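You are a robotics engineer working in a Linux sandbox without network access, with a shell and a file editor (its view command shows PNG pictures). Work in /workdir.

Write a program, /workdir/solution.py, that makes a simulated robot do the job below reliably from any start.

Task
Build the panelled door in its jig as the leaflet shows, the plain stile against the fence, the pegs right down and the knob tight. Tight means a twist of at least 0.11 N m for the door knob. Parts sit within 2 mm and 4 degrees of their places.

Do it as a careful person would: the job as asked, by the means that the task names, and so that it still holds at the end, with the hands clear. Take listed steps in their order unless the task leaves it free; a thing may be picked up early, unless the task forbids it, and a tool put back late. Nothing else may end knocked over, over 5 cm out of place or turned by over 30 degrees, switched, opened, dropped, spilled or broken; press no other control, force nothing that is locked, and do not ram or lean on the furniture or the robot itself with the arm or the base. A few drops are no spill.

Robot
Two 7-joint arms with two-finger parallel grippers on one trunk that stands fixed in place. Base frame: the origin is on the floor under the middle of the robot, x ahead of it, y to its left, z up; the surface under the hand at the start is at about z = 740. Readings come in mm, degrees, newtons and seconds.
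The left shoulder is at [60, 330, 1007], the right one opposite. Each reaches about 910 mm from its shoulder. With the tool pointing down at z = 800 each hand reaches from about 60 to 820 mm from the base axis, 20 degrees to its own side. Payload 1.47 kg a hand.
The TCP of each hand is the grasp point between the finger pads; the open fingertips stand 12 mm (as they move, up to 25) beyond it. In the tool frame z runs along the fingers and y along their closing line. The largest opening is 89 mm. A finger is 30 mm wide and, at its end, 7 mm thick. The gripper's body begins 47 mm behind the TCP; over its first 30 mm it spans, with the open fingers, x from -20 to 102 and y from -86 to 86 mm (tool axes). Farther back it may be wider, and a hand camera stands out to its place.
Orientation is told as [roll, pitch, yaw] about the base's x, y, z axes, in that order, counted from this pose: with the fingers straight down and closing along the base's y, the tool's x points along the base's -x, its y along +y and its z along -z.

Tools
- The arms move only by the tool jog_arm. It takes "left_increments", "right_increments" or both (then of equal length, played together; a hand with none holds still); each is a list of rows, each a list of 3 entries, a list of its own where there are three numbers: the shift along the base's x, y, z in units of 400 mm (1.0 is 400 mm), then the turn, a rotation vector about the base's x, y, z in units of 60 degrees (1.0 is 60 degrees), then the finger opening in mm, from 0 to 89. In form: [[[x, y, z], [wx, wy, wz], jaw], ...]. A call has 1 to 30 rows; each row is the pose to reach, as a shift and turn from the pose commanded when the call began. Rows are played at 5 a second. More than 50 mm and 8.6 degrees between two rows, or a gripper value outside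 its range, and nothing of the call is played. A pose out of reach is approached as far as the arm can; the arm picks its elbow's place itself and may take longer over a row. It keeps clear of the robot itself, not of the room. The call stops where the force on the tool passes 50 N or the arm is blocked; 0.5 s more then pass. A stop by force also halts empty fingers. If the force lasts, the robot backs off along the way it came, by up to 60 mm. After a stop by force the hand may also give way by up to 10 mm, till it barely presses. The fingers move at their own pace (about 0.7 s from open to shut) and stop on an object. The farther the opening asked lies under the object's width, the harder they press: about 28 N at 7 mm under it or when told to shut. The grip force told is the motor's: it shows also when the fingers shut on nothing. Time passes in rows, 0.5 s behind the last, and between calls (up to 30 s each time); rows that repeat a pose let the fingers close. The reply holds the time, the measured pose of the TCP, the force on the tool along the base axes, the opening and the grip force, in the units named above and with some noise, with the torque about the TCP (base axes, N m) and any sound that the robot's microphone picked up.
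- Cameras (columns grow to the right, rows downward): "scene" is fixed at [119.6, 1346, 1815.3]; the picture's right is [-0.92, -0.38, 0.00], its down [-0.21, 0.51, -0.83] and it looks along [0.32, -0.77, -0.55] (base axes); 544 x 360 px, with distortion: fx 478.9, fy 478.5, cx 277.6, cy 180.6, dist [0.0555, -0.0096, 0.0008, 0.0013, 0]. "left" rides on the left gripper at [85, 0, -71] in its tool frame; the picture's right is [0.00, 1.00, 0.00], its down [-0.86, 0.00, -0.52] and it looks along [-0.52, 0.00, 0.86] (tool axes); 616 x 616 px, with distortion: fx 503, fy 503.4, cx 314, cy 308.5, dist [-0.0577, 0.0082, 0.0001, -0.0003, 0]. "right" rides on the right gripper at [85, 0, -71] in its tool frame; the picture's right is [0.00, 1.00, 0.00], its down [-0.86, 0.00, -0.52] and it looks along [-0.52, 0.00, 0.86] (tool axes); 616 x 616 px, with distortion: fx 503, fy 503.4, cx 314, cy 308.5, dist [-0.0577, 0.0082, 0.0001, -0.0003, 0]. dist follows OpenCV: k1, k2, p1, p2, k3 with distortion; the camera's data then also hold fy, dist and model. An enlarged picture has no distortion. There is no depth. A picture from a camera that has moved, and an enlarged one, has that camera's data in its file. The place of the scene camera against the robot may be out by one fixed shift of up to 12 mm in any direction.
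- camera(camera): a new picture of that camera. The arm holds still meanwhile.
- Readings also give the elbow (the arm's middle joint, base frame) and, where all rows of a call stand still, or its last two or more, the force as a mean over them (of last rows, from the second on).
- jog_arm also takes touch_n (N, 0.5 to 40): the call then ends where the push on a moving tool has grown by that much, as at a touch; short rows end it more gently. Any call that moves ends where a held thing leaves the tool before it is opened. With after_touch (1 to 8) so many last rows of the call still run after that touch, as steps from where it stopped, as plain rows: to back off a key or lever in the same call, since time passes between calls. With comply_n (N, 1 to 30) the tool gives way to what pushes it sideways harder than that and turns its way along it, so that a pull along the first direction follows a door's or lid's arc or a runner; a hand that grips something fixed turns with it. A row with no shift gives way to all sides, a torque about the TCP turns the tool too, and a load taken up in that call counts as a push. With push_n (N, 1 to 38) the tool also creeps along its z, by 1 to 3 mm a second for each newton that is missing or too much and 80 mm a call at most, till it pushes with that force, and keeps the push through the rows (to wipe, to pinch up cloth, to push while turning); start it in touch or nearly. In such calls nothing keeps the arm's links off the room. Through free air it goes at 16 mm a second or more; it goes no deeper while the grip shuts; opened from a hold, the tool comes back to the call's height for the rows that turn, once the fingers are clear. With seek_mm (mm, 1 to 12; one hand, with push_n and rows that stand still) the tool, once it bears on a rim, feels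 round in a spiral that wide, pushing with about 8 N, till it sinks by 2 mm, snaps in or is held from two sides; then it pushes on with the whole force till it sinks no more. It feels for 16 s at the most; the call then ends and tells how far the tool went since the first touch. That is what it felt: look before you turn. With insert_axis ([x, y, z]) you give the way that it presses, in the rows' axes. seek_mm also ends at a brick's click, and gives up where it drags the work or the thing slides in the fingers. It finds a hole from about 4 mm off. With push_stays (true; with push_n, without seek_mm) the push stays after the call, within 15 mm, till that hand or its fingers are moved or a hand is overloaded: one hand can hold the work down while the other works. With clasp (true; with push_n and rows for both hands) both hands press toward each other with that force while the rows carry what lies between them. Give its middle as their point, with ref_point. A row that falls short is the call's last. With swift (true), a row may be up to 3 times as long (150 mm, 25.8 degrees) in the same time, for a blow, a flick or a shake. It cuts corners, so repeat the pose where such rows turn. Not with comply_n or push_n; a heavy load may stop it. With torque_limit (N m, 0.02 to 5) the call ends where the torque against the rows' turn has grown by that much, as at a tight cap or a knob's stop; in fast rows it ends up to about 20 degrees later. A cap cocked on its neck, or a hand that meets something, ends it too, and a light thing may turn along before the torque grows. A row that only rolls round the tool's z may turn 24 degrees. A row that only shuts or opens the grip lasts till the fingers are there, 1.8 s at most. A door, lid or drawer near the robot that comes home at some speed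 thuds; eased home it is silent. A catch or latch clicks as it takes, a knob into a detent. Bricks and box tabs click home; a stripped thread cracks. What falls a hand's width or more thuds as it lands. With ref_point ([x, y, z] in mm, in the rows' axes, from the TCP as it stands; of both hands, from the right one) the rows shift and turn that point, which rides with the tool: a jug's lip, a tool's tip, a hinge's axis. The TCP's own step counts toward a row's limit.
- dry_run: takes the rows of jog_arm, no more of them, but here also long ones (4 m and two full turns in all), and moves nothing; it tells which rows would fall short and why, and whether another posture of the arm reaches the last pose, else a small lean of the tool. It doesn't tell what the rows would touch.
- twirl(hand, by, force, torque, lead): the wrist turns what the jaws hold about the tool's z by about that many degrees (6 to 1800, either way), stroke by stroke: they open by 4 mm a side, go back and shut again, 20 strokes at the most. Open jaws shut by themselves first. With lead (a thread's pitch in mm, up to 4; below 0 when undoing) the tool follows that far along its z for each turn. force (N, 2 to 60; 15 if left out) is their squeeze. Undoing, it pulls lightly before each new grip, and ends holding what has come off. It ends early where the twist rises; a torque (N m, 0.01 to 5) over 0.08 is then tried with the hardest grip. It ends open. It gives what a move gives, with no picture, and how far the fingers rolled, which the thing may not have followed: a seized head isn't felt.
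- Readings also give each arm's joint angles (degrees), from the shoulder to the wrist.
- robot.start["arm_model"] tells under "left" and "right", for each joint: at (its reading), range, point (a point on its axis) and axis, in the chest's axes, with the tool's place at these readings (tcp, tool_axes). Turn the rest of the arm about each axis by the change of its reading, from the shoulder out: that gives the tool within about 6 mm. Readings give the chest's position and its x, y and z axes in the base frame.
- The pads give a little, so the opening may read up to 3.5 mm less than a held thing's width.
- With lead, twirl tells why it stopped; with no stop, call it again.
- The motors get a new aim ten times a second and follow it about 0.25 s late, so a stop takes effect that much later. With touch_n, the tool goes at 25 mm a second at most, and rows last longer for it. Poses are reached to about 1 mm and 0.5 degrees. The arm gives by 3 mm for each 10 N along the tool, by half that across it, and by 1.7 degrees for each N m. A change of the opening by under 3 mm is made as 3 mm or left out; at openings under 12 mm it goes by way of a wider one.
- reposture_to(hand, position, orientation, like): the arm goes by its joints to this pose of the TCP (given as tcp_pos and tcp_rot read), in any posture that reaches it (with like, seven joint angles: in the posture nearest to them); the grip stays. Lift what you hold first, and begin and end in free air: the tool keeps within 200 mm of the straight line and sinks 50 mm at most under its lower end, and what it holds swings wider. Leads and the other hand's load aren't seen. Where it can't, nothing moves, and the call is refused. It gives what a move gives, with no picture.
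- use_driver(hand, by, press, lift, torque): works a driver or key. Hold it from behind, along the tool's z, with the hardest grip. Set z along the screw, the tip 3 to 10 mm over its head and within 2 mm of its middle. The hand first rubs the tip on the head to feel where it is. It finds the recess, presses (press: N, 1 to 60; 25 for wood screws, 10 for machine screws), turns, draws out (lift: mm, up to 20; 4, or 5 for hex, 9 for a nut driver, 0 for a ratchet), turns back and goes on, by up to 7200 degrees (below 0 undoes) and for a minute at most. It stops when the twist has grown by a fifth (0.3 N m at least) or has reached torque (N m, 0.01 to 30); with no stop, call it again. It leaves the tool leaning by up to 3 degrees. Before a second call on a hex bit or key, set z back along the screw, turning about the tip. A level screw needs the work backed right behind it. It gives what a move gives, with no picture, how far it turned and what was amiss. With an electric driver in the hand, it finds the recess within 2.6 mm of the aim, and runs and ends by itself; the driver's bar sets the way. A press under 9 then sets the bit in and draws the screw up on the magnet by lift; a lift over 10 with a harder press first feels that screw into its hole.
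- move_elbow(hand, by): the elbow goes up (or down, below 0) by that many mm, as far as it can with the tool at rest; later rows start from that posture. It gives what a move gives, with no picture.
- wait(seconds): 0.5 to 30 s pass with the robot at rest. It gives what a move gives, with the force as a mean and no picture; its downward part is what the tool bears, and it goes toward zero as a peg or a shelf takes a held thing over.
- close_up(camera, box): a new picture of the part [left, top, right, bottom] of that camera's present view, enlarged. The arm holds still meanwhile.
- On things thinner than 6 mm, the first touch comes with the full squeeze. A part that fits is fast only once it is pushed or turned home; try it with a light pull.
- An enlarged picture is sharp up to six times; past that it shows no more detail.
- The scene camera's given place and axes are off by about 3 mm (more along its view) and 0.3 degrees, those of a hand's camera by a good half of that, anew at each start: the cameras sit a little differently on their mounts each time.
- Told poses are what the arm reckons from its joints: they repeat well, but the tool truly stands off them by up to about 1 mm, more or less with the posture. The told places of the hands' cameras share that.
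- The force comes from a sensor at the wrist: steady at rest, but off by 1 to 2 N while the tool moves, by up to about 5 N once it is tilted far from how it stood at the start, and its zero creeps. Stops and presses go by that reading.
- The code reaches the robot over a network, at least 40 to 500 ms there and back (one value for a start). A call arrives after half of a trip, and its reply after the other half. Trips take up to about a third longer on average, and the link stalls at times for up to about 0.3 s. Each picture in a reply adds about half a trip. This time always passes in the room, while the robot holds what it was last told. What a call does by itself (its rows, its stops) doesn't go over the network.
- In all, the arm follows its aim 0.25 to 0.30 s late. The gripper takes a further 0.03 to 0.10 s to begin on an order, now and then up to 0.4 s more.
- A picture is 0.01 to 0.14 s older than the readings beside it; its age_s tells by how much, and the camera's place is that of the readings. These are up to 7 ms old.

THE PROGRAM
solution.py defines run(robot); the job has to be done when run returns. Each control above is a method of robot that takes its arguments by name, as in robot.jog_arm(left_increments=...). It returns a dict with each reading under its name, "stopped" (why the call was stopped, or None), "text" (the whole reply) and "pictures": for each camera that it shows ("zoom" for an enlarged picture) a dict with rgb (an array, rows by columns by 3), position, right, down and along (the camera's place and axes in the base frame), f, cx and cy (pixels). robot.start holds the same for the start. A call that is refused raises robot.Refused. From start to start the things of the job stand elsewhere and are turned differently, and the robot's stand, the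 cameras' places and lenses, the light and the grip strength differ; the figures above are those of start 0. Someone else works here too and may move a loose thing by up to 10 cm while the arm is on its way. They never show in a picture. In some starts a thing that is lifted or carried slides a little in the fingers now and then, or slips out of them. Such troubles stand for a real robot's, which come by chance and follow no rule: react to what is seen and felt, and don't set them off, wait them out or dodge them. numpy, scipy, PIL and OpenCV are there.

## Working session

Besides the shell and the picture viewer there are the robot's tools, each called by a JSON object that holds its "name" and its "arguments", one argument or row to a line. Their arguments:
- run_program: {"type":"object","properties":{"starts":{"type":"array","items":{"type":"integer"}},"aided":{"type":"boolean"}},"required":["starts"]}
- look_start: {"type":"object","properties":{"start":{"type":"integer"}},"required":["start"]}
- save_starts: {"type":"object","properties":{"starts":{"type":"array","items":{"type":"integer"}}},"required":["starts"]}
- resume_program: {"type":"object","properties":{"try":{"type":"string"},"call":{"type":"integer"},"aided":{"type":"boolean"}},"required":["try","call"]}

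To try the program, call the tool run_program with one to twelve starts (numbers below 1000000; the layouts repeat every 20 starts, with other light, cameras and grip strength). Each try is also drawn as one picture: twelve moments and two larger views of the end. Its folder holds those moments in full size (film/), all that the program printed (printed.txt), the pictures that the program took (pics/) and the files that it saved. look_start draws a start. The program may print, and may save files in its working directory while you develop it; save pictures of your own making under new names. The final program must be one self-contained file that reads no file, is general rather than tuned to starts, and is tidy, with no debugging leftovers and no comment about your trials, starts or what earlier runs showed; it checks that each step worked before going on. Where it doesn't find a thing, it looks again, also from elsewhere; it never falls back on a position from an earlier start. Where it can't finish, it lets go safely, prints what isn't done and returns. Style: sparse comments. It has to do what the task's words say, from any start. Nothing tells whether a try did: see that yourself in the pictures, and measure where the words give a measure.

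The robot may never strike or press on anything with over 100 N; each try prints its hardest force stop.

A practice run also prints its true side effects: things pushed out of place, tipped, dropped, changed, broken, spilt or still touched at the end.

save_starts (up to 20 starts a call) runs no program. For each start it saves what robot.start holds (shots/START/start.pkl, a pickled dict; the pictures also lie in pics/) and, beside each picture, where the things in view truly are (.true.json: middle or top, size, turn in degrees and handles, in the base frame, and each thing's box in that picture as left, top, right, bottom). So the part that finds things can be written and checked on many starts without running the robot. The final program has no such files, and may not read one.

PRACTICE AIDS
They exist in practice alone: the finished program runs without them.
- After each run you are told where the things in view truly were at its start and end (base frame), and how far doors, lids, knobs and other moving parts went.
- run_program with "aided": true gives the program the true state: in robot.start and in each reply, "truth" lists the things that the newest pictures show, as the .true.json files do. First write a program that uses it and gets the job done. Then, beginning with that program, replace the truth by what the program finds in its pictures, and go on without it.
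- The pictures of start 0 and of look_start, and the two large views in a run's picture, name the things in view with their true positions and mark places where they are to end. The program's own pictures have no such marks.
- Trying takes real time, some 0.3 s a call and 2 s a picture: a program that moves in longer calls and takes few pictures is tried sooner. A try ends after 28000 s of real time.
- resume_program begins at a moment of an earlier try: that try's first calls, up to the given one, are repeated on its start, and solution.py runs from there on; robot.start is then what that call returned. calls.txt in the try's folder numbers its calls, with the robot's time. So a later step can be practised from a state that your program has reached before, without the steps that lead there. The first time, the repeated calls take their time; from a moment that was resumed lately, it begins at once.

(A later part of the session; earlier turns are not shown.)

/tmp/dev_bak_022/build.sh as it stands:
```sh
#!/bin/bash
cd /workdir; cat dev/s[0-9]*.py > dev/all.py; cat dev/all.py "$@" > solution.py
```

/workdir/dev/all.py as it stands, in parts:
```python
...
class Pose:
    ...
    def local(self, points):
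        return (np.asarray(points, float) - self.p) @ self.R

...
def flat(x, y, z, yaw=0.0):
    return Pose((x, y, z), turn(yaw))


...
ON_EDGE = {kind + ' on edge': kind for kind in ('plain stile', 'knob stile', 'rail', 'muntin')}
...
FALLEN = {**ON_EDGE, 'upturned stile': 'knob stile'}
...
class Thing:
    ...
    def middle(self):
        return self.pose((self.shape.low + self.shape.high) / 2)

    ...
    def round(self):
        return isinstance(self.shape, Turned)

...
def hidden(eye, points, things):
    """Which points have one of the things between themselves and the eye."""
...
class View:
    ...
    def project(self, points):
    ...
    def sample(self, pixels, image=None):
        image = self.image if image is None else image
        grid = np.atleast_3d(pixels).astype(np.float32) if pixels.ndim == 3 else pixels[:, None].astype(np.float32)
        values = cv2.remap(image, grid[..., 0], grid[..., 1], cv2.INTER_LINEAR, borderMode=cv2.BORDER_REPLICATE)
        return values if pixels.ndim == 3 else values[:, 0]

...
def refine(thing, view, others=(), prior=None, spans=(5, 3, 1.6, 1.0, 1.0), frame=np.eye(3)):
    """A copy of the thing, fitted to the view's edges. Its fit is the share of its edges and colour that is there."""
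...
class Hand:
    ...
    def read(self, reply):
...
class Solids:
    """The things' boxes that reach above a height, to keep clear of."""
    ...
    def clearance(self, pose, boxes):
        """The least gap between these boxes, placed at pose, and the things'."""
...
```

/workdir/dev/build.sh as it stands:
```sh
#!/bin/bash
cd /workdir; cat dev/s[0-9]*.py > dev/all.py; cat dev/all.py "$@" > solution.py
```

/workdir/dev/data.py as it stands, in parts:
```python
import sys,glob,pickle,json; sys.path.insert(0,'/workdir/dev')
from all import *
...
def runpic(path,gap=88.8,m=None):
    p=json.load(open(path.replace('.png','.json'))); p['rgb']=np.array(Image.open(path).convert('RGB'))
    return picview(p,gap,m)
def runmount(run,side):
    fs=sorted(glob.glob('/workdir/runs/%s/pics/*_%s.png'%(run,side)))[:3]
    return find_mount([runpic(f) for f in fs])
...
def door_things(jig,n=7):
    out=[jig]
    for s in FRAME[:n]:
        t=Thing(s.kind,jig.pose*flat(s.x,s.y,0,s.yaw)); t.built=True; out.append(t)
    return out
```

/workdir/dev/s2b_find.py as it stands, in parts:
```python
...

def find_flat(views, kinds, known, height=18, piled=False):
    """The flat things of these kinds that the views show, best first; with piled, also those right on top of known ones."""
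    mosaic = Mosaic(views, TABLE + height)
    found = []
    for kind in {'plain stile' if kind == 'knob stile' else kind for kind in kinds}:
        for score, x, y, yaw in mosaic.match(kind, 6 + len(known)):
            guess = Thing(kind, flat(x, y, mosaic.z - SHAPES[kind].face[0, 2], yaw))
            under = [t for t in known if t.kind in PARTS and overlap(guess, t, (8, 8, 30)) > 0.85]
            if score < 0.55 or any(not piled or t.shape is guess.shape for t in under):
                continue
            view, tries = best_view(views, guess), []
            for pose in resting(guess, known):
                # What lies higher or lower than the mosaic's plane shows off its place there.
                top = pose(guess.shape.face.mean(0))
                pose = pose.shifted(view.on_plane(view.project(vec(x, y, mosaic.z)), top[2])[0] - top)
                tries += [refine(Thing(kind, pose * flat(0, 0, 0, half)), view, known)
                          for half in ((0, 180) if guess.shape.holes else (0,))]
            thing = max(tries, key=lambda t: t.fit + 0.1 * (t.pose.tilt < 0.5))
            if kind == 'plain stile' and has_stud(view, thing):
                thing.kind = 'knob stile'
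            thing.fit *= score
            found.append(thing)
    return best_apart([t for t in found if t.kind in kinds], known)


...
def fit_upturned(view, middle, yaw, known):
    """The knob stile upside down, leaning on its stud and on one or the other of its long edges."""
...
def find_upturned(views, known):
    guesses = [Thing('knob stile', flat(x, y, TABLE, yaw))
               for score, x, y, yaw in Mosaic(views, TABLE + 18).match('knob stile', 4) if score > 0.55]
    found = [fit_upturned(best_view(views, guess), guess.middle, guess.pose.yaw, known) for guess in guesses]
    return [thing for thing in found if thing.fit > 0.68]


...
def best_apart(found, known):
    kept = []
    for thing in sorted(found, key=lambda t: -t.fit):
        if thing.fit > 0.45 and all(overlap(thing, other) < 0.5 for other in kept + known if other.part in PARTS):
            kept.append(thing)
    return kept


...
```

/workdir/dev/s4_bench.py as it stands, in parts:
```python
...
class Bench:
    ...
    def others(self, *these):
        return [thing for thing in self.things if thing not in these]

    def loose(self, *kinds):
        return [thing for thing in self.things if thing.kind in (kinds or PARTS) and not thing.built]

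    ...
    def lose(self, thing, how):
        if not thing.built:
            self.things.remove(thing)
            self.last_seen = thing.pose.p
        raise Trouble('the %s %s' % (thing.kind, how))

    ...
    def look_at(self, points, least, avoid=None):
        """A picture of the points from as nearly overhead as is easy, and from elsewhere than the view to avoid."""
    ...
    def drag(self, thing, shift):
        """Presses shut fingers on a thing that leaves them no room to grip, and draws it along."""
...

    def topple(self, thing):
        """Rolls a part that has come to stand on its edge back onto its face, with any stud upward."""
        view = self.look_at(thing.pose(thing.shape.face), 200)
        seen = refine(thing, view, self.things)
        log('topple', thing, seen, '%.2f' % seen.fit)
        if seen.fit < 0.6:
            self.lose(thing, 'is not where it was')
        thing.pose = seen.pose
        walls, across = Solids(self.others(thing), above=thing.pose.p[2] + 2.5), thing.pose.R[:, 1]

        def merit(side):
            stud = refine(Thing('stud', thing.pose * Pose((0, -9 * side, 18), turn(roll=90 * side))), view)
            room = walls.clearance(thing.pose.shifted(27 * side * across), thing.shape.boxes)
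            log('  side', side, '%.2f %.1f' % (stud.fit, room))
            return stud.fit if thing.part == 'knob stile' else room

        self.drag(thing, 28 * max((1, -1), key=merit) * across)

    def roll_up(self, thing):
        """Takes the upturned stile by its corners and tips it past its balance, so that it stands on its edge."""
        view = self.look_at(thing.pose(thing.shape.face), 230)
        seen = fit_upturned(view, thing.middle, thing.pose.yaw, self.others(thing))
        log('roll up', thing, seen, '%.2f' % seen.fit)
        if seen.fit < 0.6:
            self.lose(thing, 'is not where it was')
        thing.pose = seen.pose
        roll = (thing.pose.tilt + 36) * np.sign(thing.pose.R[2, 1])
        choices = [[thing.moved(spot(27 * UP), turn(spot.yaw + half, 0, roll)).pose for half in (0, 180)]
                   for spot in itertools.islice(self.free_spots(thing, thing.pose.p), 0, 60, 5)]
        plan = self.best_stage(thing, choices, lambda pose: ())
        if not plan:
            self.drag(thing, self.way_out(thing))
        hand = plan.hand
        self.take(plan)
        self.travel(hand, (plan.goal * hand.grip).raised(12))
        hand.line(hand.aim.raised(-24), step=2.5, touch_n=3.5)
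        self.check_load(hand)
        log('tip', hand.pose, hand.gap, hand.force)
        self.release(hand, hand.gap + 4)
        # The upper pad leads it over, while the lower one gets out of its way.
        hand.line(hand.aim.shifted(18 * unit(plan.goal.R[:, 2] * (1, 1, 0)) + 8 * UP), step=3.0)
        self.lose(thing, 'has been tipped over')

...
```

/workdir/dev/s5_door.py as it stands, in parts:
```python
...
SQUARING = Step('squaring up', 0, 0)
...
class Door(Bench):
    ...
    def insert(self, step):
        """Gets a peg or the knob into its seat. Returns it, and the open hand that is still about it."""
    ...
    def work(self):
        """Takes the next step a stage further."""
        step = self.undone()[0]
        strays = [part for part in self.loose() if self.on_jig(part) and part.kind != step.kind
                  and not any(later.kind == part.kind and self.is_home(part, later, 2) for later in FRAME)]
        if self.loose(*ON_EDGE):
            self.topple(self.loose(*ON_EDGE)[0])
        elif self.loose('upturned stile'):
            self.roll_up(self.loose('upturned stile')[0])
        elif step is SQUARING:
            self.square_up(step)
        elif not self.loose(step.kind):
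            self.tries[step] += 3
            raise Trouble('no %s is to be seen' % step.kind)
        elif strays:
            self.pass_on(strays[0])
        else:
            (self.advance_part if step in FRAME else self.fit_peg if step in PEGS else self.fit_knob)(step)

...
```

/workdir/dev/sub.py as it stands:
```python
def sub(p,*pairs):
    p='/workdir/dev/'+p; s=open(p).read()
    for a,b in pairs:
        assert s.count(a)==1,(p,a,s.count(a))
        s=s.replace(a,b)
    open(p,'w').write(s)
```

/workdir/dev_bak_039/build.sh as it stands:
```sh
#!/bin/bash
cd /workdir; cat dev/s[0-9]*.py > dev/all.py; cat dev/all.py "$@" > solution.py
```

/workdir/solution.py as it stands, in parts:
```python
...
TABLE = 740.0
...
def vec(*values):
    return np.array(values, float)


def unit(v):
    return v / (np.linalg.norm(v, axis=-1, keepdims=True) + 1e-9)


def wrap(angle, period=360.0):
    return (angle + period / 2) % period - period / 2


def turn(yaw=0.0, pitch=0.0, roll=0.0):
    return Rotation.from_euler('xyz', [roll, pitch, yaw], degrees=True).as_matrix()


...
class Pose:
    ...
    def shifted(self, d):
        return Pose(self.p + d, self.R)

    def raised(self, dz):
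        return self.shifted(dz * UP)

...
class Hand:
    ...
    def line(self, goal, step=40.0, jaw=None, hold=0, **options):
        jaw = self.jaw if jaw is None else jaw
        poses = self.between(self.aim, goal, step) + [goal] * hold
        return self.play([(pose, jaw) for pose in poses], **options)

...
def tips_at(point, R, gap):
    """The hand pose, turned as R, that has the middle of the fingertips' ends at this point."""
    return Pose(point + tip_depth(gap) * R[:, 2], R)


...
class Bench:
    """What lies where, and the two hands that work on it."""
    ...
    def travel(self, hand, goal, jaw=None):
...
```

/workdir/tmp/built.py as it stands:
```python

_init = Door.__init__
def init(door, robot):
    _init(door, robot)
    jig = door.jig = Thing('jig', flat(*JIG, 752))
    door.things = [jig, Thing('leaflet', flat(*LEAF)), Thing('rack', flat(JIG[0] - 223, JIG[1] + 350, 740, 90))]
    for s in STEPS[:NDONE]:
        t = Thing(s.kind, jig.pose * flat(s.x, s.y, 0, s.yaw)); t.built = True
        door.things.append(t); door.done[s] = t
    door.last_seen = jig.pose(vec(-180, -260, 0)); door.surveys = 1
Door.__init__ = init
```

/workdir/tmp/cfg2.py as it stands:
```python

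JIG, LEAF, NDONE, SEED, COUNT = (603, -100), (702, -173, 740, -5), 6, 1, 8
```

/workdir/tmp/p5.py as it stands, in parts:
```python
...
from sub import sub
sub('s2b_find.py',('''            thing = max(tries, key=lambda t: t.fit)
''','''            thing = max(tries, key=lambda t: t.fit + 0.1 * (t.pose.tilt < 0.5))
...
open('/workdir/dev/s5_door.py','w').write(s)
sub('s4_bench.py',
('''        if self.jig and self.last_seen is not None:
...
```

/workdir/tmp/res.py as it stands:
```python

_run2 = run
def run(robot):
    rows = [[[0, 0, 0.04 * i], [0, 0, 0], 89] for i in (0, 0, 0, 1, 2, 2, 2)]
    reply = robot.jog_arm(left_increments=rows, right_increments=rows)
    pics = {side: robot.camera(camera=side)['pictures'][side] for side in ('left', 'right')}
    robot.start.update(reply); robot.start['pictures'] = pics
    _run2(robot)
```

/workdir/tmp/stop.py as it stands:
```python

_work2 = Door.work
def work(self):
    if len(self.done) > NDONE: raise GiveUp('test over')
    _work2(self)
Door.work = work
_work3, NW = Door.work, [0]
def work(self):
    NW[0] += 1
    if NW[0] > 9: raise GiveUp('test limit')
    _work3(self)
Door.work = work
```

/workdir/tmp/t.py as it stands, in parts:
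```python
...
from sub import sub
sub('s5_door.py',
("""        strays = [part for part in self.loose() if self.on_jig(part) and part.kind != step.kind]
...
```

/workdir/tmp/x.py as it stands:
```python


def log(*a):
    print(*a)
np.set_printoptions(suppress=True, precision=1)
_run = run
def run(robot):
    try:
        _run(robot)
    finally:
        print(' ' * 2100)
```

```bash
cd /workdir; grep -v "^   built\|^go\|^repost\|^found [pk][en][go][ b] *(" runs/045_start121/printed.txt | cut -c1-150 | head -40
```

```text
found knob stile on edge (501.7, -386.0, 740.0 | yaw 175.4, tilt 0.0) 0.72
topple knob stile on edge (501.7, -386.0, 740.0 | yaw 175.4, tilt 0.0) knob stile on edge (503.0, -386.6, 740.0 | yaw 175.3, tilt 0.0) 0.46
Trying again: the knob stile on edge is not where it was.
found upturned stile (501.4, -381.7, 750.1 | yaw 175.3, tilt 34.0) 0.73
roll up upturned stile (501.4, -381.7, 750.1 | yaw 175.3, tilt 34.0) upturned stile (500.7, -382.5, 750.1 | yaw 175.3, tilt 34.0) 0.91
take upturned stile (500.7, -382.5, 750.1 | yaw 175.3, tilt 34.0) right fit 0.81 [1.1 0.1 0.3] (0.0, 10.6, 18.0 | yaw 0.0, tilt 43.0) 50 0.5
tip (501.6, -375.1, 772.4 | yaw 179.9, tilt 27.0) 36.7 [ 0.3 -0.3  0.7]
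Trying again: the upturned stile has been tipped over.
found knob stile on edge (500.7, -375.6, 740.0 | yaw -0.1, tilt 0.0) 1.00
topple knob stile on edge (500.7, -375.6, 740.0 | yaw -0.1, tilt 0.0) knob stile on edge (500.2, -376.4, 740.0 | yaw -0.2, tilt 0.0) 1.00
  side 1 0.25 36.0
  side -1 0.06 35.9
drag knob stile on edge (500.2, -376.4, 740.0 | yaw -0.2, tilt 0.0) [ 0.1 28.   0. ] stopped in [-0.2 27.9  0.5] [ 0.1 -0.1  1.1]
Trying again: the knob stile on edge has been drawn aside.
found knob stile (500.8, -355.0, 740.0 | yaw -0.1, tilt 0.0) 1.00
take knob stile (500.8, -355.0, 740.0 | yaw -0.1, tilt 0.0) right fit 1.00 [-0.  -0.9  0. ] (0.0, 0.0, 26.9 | yaw 180.0, tilt 0.0) 48 0.3
set knob stile stopped in r [-0.3 -0.1 -0.2] [ 0.1 -0.5  0.8]
lane knob stile [-34.2  -0.2  -0.2] -0.2
pushed knob stile right -0.7 [-0.8 -0.9 -0.1]
HOME knob stile [ 0.4 -0.3 -0. ]
Not finished: test over. Not done: peg, peg, peg, peg, knob, squaring up.
                                                                                                                                                      
```

```bash
cd /workdir; cat > tmp/e.py <<'E'
import sys,re; sys.path.insert(0,'/workdir/dev')
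from sub import sub
def cut(f,a,b):
    s=open('/workdir/dev/'+f).read(); i=s.index(a); return s[i:s.index(b,i)]
sub('s4_bench.py',
(cut('s4_bench.py','    def topple','        walls, across'), '''    def set_right(self, thing):
        """Turns a part that has fallen on its edge or upside down a quarter turn nearer to lying as it should."""
        view = self.look_at(thing.pose(thing.shape.face), 215)
        fits = [refine(thing, view, self.things)]
        if thing.part == 'knob stile':
            fits.append(fit_upturned(view, thing.middle, thing.pose.yaw, self.others(thing)))
        seen = max(fits, key=lambda one: one.fit)
        log('set right', thing, seen, ['%.2f' % one.fit for one in fits])
        if seen.fit < 0.6:
            self.lose(thing, 'is not where it was')
        self.things = self.others(thing) + [seen]
        if seen.kind in ON_EDGE:
            self.topple(seen, view)
        else:
            self.tip(seen)

    def topple(self, thing, view):
        """Rolls a part from its edge onto its face, with any stud upward."""
'''),
(cut('s4_bench.py','    def roll_up','        roll = (thing'), '''    def tip(self, thing):
        """Takes the upturned stile by its corners and tips it past its balance, onto its edge."""
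'''))
sub('s5_door.py',
(cut('s5_door.py','        if self.loose(*ON_EDGE):','        elif step is SQUARING'), '''        if self.loose(*FALLEN):
            self.set_right(self.loose(*FALLEN)[0])
'''))
sub('s2b_find.py',("if thing.fit > 0.68]","if thing.fit > 0.62]"))
E
python tmp/e.py; dev/build.sh tmp/x.py
cat > tmp/t2.py <<'E'
from data import *
import glob
from multiprocessing import Pool
def f(a):
    run,jig,ks,lo=a
    m={s:runmount(run,s) for s in ('left','right')}; out=[]
    known=door_things(Thing('jig',flat(*jig,752)),6)
    for f in sorted(glob.glob('/workdir/runs/%s/pics/*_[lr]*.png'%run)):
        if int(f.split('/')[-1][:3])<lo: continue
        v=runpic(f,m=m[f.split('_')[-1][:-4]])
        r=best_apart(find_upturned([v],known),known)
        out+=['%s %.2f %s'%(f.split('/')[-1][:-4],t.fit,np.round(t.middle[:2]-ks)) for t in r]
    return run,out
for run,out in Pool(2).map(f,[('039_start121',(603,-100),(502,-376),235),('039_start131',(703,50),(602.6,-202),270)]):
    print(run,len(out)); print('; '.join(out[:36])); print('far:',[o for o in out if np.abs(np.array(o.split('[')[1][:-1].split(),float)).max()>25])
E
nproc; time dev/py tmp/t2.py
```

```text
2
039_start121 17
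237_right 0.74 [ 0. -0.]; 242_right 0.72 [ 1. -0.]; 252_right 0.77 [ 0. -0.]; 261_right 0.87 [ 0. -0.]; 263_right 0.78 [-0. -0.]; 287_right 1.00 [-0. -1.]; 298_right 0.90 [ 0. -1.]; 300_right 0.71 [-0. -0.]; 325_right 0.74 [-0. -0.]; 333_right 0.74 [-0. -1.]; 335_right 0.80 [-0. -0.]; 360_right 0.77 [ 0. -0.]; 368_right 0.91 [0. 0.]; 370_right 0.81 [ 0. -0.]; 396_right 0.77 [-0. -0.]; 404_right 0.90 [ 0. -0.]; 406_right 0.81 [ 0. -1.]
far: []
039_start131 17
272_right 0.95 [-0.  0.]; 274_right 0.98 [ 0. -1.]; 282_right 0.92 [ 0. -0.]; 285_right 0.94 [0. 1.]; 293_right 0.88 [ 1. -0.]; 296_right 0.94 [-0.  0.]; 306_right 0.97 [-0.  0.]; 317_right 0.94 [ 0. -0.]; 320_right 0.94 [-0. -0.]; 355_right 0.93 [-0.  0.]; 376_right 0.95 [-0.  0.]; 379_right 0.63 [ 83. 245.]; 387_right 0.95 [ 0. -0.]; 390_right 0.95 [-0.  0.]; 397_right 0.88 [ 0. -0.]; 401_right 0.95 [-0.  0.]; 411_right 0.99 [-0.  0.]
far: ['379_right 0.63 [ 83. 245.]']
real	1m7.864s
user	1m53.448s
sys	0m6.107s
```

```bash
cd /workdir; sed -i 's/if thing.fit > 0.62\]/if thing.fit > 0.67]/' dev/s2b_find.py; sed -i 's/^JIG.*/JIG, LEAF, NDONE, SEED, COUNT = (703, 50), (855, 58, 740, 12), 6, 1, 8/' tmp/cfg2.py
cat > tmp/rock.py <<'E'

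_tip, NT = Bench.tip, [0]
def tip(self, thing):
    NT[0] += 1
    if NT[0] > 1: return _tip(self, thing)
    hand = self.hands[1]; down = unit(thing.pose.R[:, 2] * (1, 1, 0))
    at = tips_at(vec(*(thing.middle - 21 * down)[:2], TABLE + 36), turn(180 + wrap(thing.pose.yaw, 180)), 0)
    self.travel(hand, at.raised(10), 0)
    hand.line(at.raised(-14).shifted(-10 * down), step=2.0, touch_n=15.0)
    hand.line(hand.aim.raised(-8).shifted(-14 * down), step=2.0, touch_n=15.0)
    hand.line(hand.aim.raised(40))
    self.lose(thing, 'was rocked')
Bench.tip = tip
E
dev/build.sh tmp/x.py tmp/cfg2.py tmp/built.py tmp/stop.py tmp/rock.py tmp/res.py; python -m py_compile solution.py
```

```text
(no output)
```

{"name": "resume_program", "arguments": {
  "try": "039_start131",
  "call": 228
}}

```text
start 131: the program ran to its end; ended at 661 s after 99 calls; force stops 0; side effects: none; picture: runs/046_start131/film.png
truly, at the start (base frame, mm): plain stile middle [597.0, 270.0, 749.0], turned 2.0 degrees; knob stile middle [604.0, -156.0, 755.0], turned 1.0 degrees; muntin middle [604.0, -420.0, 749.0], turned 87.0 degrees; door rail middle [657.0, 343.0, 749.0], turned 91.0 degrees; door panel middle [692.0, 457.0, 748.0], turned 151.0 degrees; door rail middle [572.0, -249.0, 749.0], turned -95.0 degrees; door panel middle [790.0, -305.0, 748.0], turned -178.0 degrees; walnut peg middle [565.0, 510.0, 760.0], turned 6.0 degrees; walnut peg middle [480.0, 420.0, 764.0], turned -90.0 degrees; walnut peg middle [480.0, 380.0, 764.0], turned -90.0 degrees; walnut peg middle [480.0, 340.0, 764.0], turned -90.0 degrees; door knob middle [439.0, -287.0, 754.0], turned 74.0 degrees
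truly, at the end (base frame, mm): plain stile middle [685.0, 50.0, 761.0], turned -90.0 degrees; knob stile middle [525.0, 50.0, 767.0], turned 90.0 degrees; muntin middle [606.0, 50.0, 761.0], turned 90.0 degrees; door rail middle [605.0, 160.0, 761.0], turned 90.0 degrees; door panel middle [645.0, 51.0, 760.0], turned 90.0 degrees; door rail middle [605.0, -60.0, 761.0], turned -90.0 degrees; door panel middle [566.0, 49.0, 760.0], turned -90.0 degrees; door knob middle [439.0, -287.0, 754.0], turned 74.0 degrees; leaflet middle [928.0, 74.0, 873.0], turned -78.0 degrees
.9, 120.0, -60.2, 59.4, 74.7]
pushed knob stile left 0.6 [ 0.2 -0.9  0.8]
go left None (584.7, 50.0, 1004.4 | yaw 180.0, tilt 16.2) [-30.7, 40.1, 83.1, 96.0, -54.7, 72.8, 60.9]
   built plain stile [ 0.  -0.1 -0. ] 0.94
   built rail [ 0.   0.5 -0.1] 1.00
   built rail [ 0.1 -0.2 -0.1] 1.00
HOME knob stile [ 0.3  0.2 -0. ]
Not finished: test over. Not done: peg, peg, peg, peg, knob, squaring up.
```

```bash
cd /workdir; grep -v "^   built\|^go\|^repost\|^found [pk][en][go][ b] *(" runs/046_start131/printed.txt | cut -c1-170 | head -40
```

```text
found upturned stile (604.3, -207.6, 750.1 | yaw -173.0, tilt 34.0) 0.95
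set right upturned stile (604.3, -207.6, 750.1 | yaw -173.0, tilt 34.0) upturned stile (604.3, -207.2, 750.6 | yaw -172.9, tilt 33.1) ['0.94', '0.92']
Trying again: the upturned stile was rocked.
found upturned stile (604.9, -208.6, 750.1 | yaw -173.0, tilt 34.0) 0.97
set right upturned stile (604.9, -208.6, 750.1 | yaw -173.0, tilt 34.0) upturned stile (604.3, -207.5, 750.0 | yaw -172.9, tilt 33.1) ['0.94', '0.93']
take upturned stile (604.3, -207.5, 750.0 | yaw -172.9, tilt 33.1) right fit 1.00 [ 0.1 -0.5 -0.1] (0.0, 10.3, 17.9 | yaw 0.2, tilt 42.1) 50 0.5
tip (600.5, -204.4, 772.3 | yaw -179.7, tilt 26.9) 38.4 [ 1.3 -1.2  1.1]
Trying again: the upturned stile has been tipped over.
found knob stile on edge (600.2, -204.4, 740.0 | yaw 0.3, tilt 0.0) 1.00
set right knob stile on edge (600.2, -204.4, 740.0 | yaw 0.3, tilt 0.0) knob stile on edge (601.3, -204.9, 740.0 | yaw 0.3, tilt 0.0) ['0.97', '0.29']
  side 1 0.18 63.6
  side -1 0.07 31.3
drag knob stile on edge (601.3, -204.9, 740.0 | yaw 0.3, tilt 0.0) [-0.1 28.  -0. ] stopped in [-0.5 28.  -0.2] [-0.7  0.6  1.5]
Trying again: the knob stile on edge has been drawn aside.
found knob stile (600.7, -184.5, 740.0 | yaw 0.3, tilt 0.0) 1.00
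take knob stile (600.7, -184.5, 740.0 | yaw 0.3, tilt 0.0) right fit 1.00 [-0.8 -1.   0. ] (0.0, 0.0, 26.9 | yaw 180.0, tilt 0.0) 48 0.4
set knob stile stopped in r [0.7 0.7 0.3] [-0.5  0.3  0. ]
lane knob stile [-34.4   1.7   0.1] 0.0
take knob stile (490.3, 52.1, 752.0 | yaw 90.0, tilt 0.0) left fit 0.99 [ 1.3 -0.2  0. ] (0.0, 0.0, 26.9 | yaw -0.0, tilt 0.0) 48 0.1
slid knob stile -206.5 [ 0.8 -1.9  2.3]
pushed knob stile left 0.6 [ 0.2 -0.9  0.8]
HOME knob stile [ 0.3  0.2 -0. ]
Not finished: test over. Not done: peg, peg, peg, peg, knob, squaring up.
                                                                                                                                                                          
```

```bash
cd /workdir; ls runs/046_start131/pics/*.png runs/045_start121/pics/*.png | sed 's/.*\///' | tr '\n' ' '; cat dev/mont.py | head -20
```

```text
238_left.png 239_right.png 241_right.png 245_right.png 248_left.png 251_left.png 254_right.png 256_right.png 258_right.png 262_right.png 264_right.png 267_right.png 269_right.png 271_right.png 282_right.png 286_right.png 290_right.png 292_right.png 299_right.png 301_right.png 305_right.png 308_right.png 316_right.png 325_right.png 272_left.png 273_right.png 276_right.png 278_right.png 281_left.png 284_left.png 286_right.png 289_right.png 291_right.png 300_right.png 302_right.png 304_right.png 306_right.png 309_right.png 319_right.png 324_right.png 327_right.png 330_right.png 339_right.png 341_right.png 344_right.png 348_right.png 357_right.png 360_left.png 374_left.png import sys,cv2,numpy as np,glob,os
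# mont.py cols size files...
cols=int(sys.argv[1]); sz=int(sys.argv[2]); fs=sys.argv[3:]
I=[]
for f in fs:
    im=cv2.imread(f); h,w=im.shape[:2]; k=sz/max(h,w)
    im=cv2.resize(im,(int(w*k),int(h*k)),interpolation=cv2.INTER_AREA if k<1 else cv2.INTER_CUBIC)
    if os.environ.get('FLIP'): im=im[::-1,::-1].copy()
    im=np.pad(im,((0,sz-im.shape[0]),(0,sz-im.shape[1]),(0,0)))
    cv2.putText(im,os.path.basename(f)[:-4],(3,14),0,0.45,(0,255,255),1); I.append(im)
while len(I)%cols: I.append(np.zeros_like(I[0]))
cv2.imwrite('/workdir/tmp/a.png',np.vstack([np.hstack(I[i:i+cols]) for i in range(0,len(I),cols)]))
```

```bash
cd /workdir; python dev/mont.py 2 616 runs/046_start131/pics/330_right.png runs/045_start121/pics/292_right.png
```

```text
(no output)
```

View /workdir/tmp/a.png

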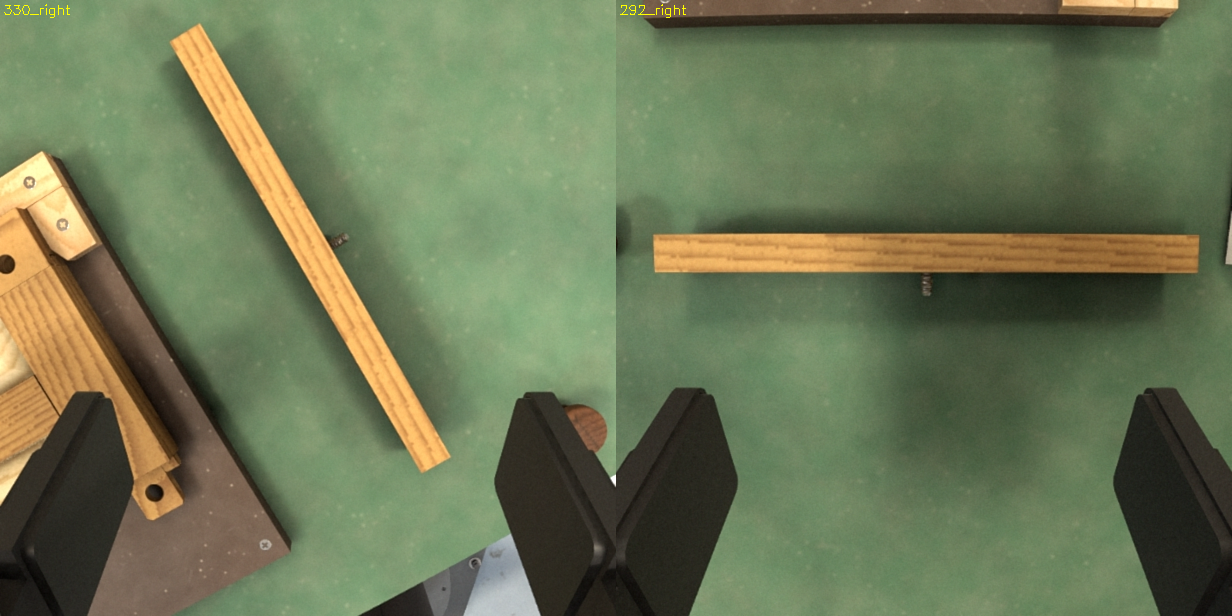

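```bash
cd /workdir; cat > tmp/e.py <<'E'
import sys,re; sys.path.insert(0,'/workdir/dev')
from sub import sub
def cut(f,a,b):
    s=open('/workdir/dev/'+f).read(); i=s.index(a); return s[i:s.index(b,i)]
sub('s2b_find.py',
("def find_flat(", '''def stud_side(view, stile):
    """The side (1 or -1 along its y) on which the stud of a stile on edge stands out."""
    def contrast(side):
        points = stile.pose([[(x, side * y, 18) for y in (14, 16, 18)] for x in (-9, 0, 9)])
        before, middle, after = view.sample(view.project(points), view.tint).mean(1) * (1, 0.4, 1)
        # On the side away from the camera it may be hidden.
        return min(np.linalg.norm(middle - before), np.linalg.norm(middle - after)) + 0.08 * (side * stile.pose.local(view.eye)[1] < 0)

    return max((1, -1), key=contrast)


def find_flat('''))
sub('s4_bench.py',
(cut('s4_bench.py','        walls, across =','    def tip('), '''        walls, across = Solids(self.others(thing), above=thing.pose.p[2] + 2.5), thing.pose.R[:, 1]
        side = max((1, -1), key=lambda way: walls.clearance(thing.pose.shifted(27 * way * across), thing.shape.boxes))
        self.drag(thing, 28 * (-stud_side(view, thing) if thing.part == 'knob stile' else side) * across)

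'''))
E
python tmp/e.py; dev/build.sh tmp/x.py
cat > tmp/t2.py <<'E'
from data import *
for run,m0,ns,p in (('046_start131','039_start131',(324,327,330),(601,-205,740,0.3)),('045_start121','039_start121',(286,290,292),(500.2,-376.4,740,-0.2))):
    m=runmount(m0,'right')
    for n in ns:
        v=runpic('/workdir/runs/%s/pics/%d_right.png'%(run,n),m=m)
        t=refine(Thing('knob stile on edge',flat(*p)),v)
        cs=[]
        for side in (1,-1):
            points = t.pose([[(x, side * y, 18) for y in (14, 16, 18)] for x in (-9, 0, 9)])
            b, mi, a = v.sample(v.project(points), v.tint).mean(1) * (1, 0.4, 1)
            cs.append(min(np.linalg.norm(mi-b),np.linalg.norm(mi-a)))
        print(run,n,'%.2f'%t.fit,t.pose.local(v.eye),np.array(cs),stud_side(v,t))
E
dev/py tmp/t2.py
```

```text
046_start131 324 1.00 [  -1.45 -186.55  462.99] [0.01 0.29] -1
046_start131 327 0.00 [ 46.39 254.46 359.2 ] [0.02 0.02] -1
046_start131 330 1.00 [ -4.32   1.31 296.3 ] [0.02 0.26] -1
045_start121 286 1.00 [169.99 -12.93 460.4 ] [0.01 0.22] -1
045_start121 290 0.00 [ -0.95 273.33 357.9 ] [0.11 0.16] -1
045_start121 292 1.00 [  2.09  -4.99 273.6 ] [0.04 0.29] -1
```

```bash
cd /workdir; dev/build.sh tmp/x.py; python -m py_compile solution.py
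```

```text
(no output)
```

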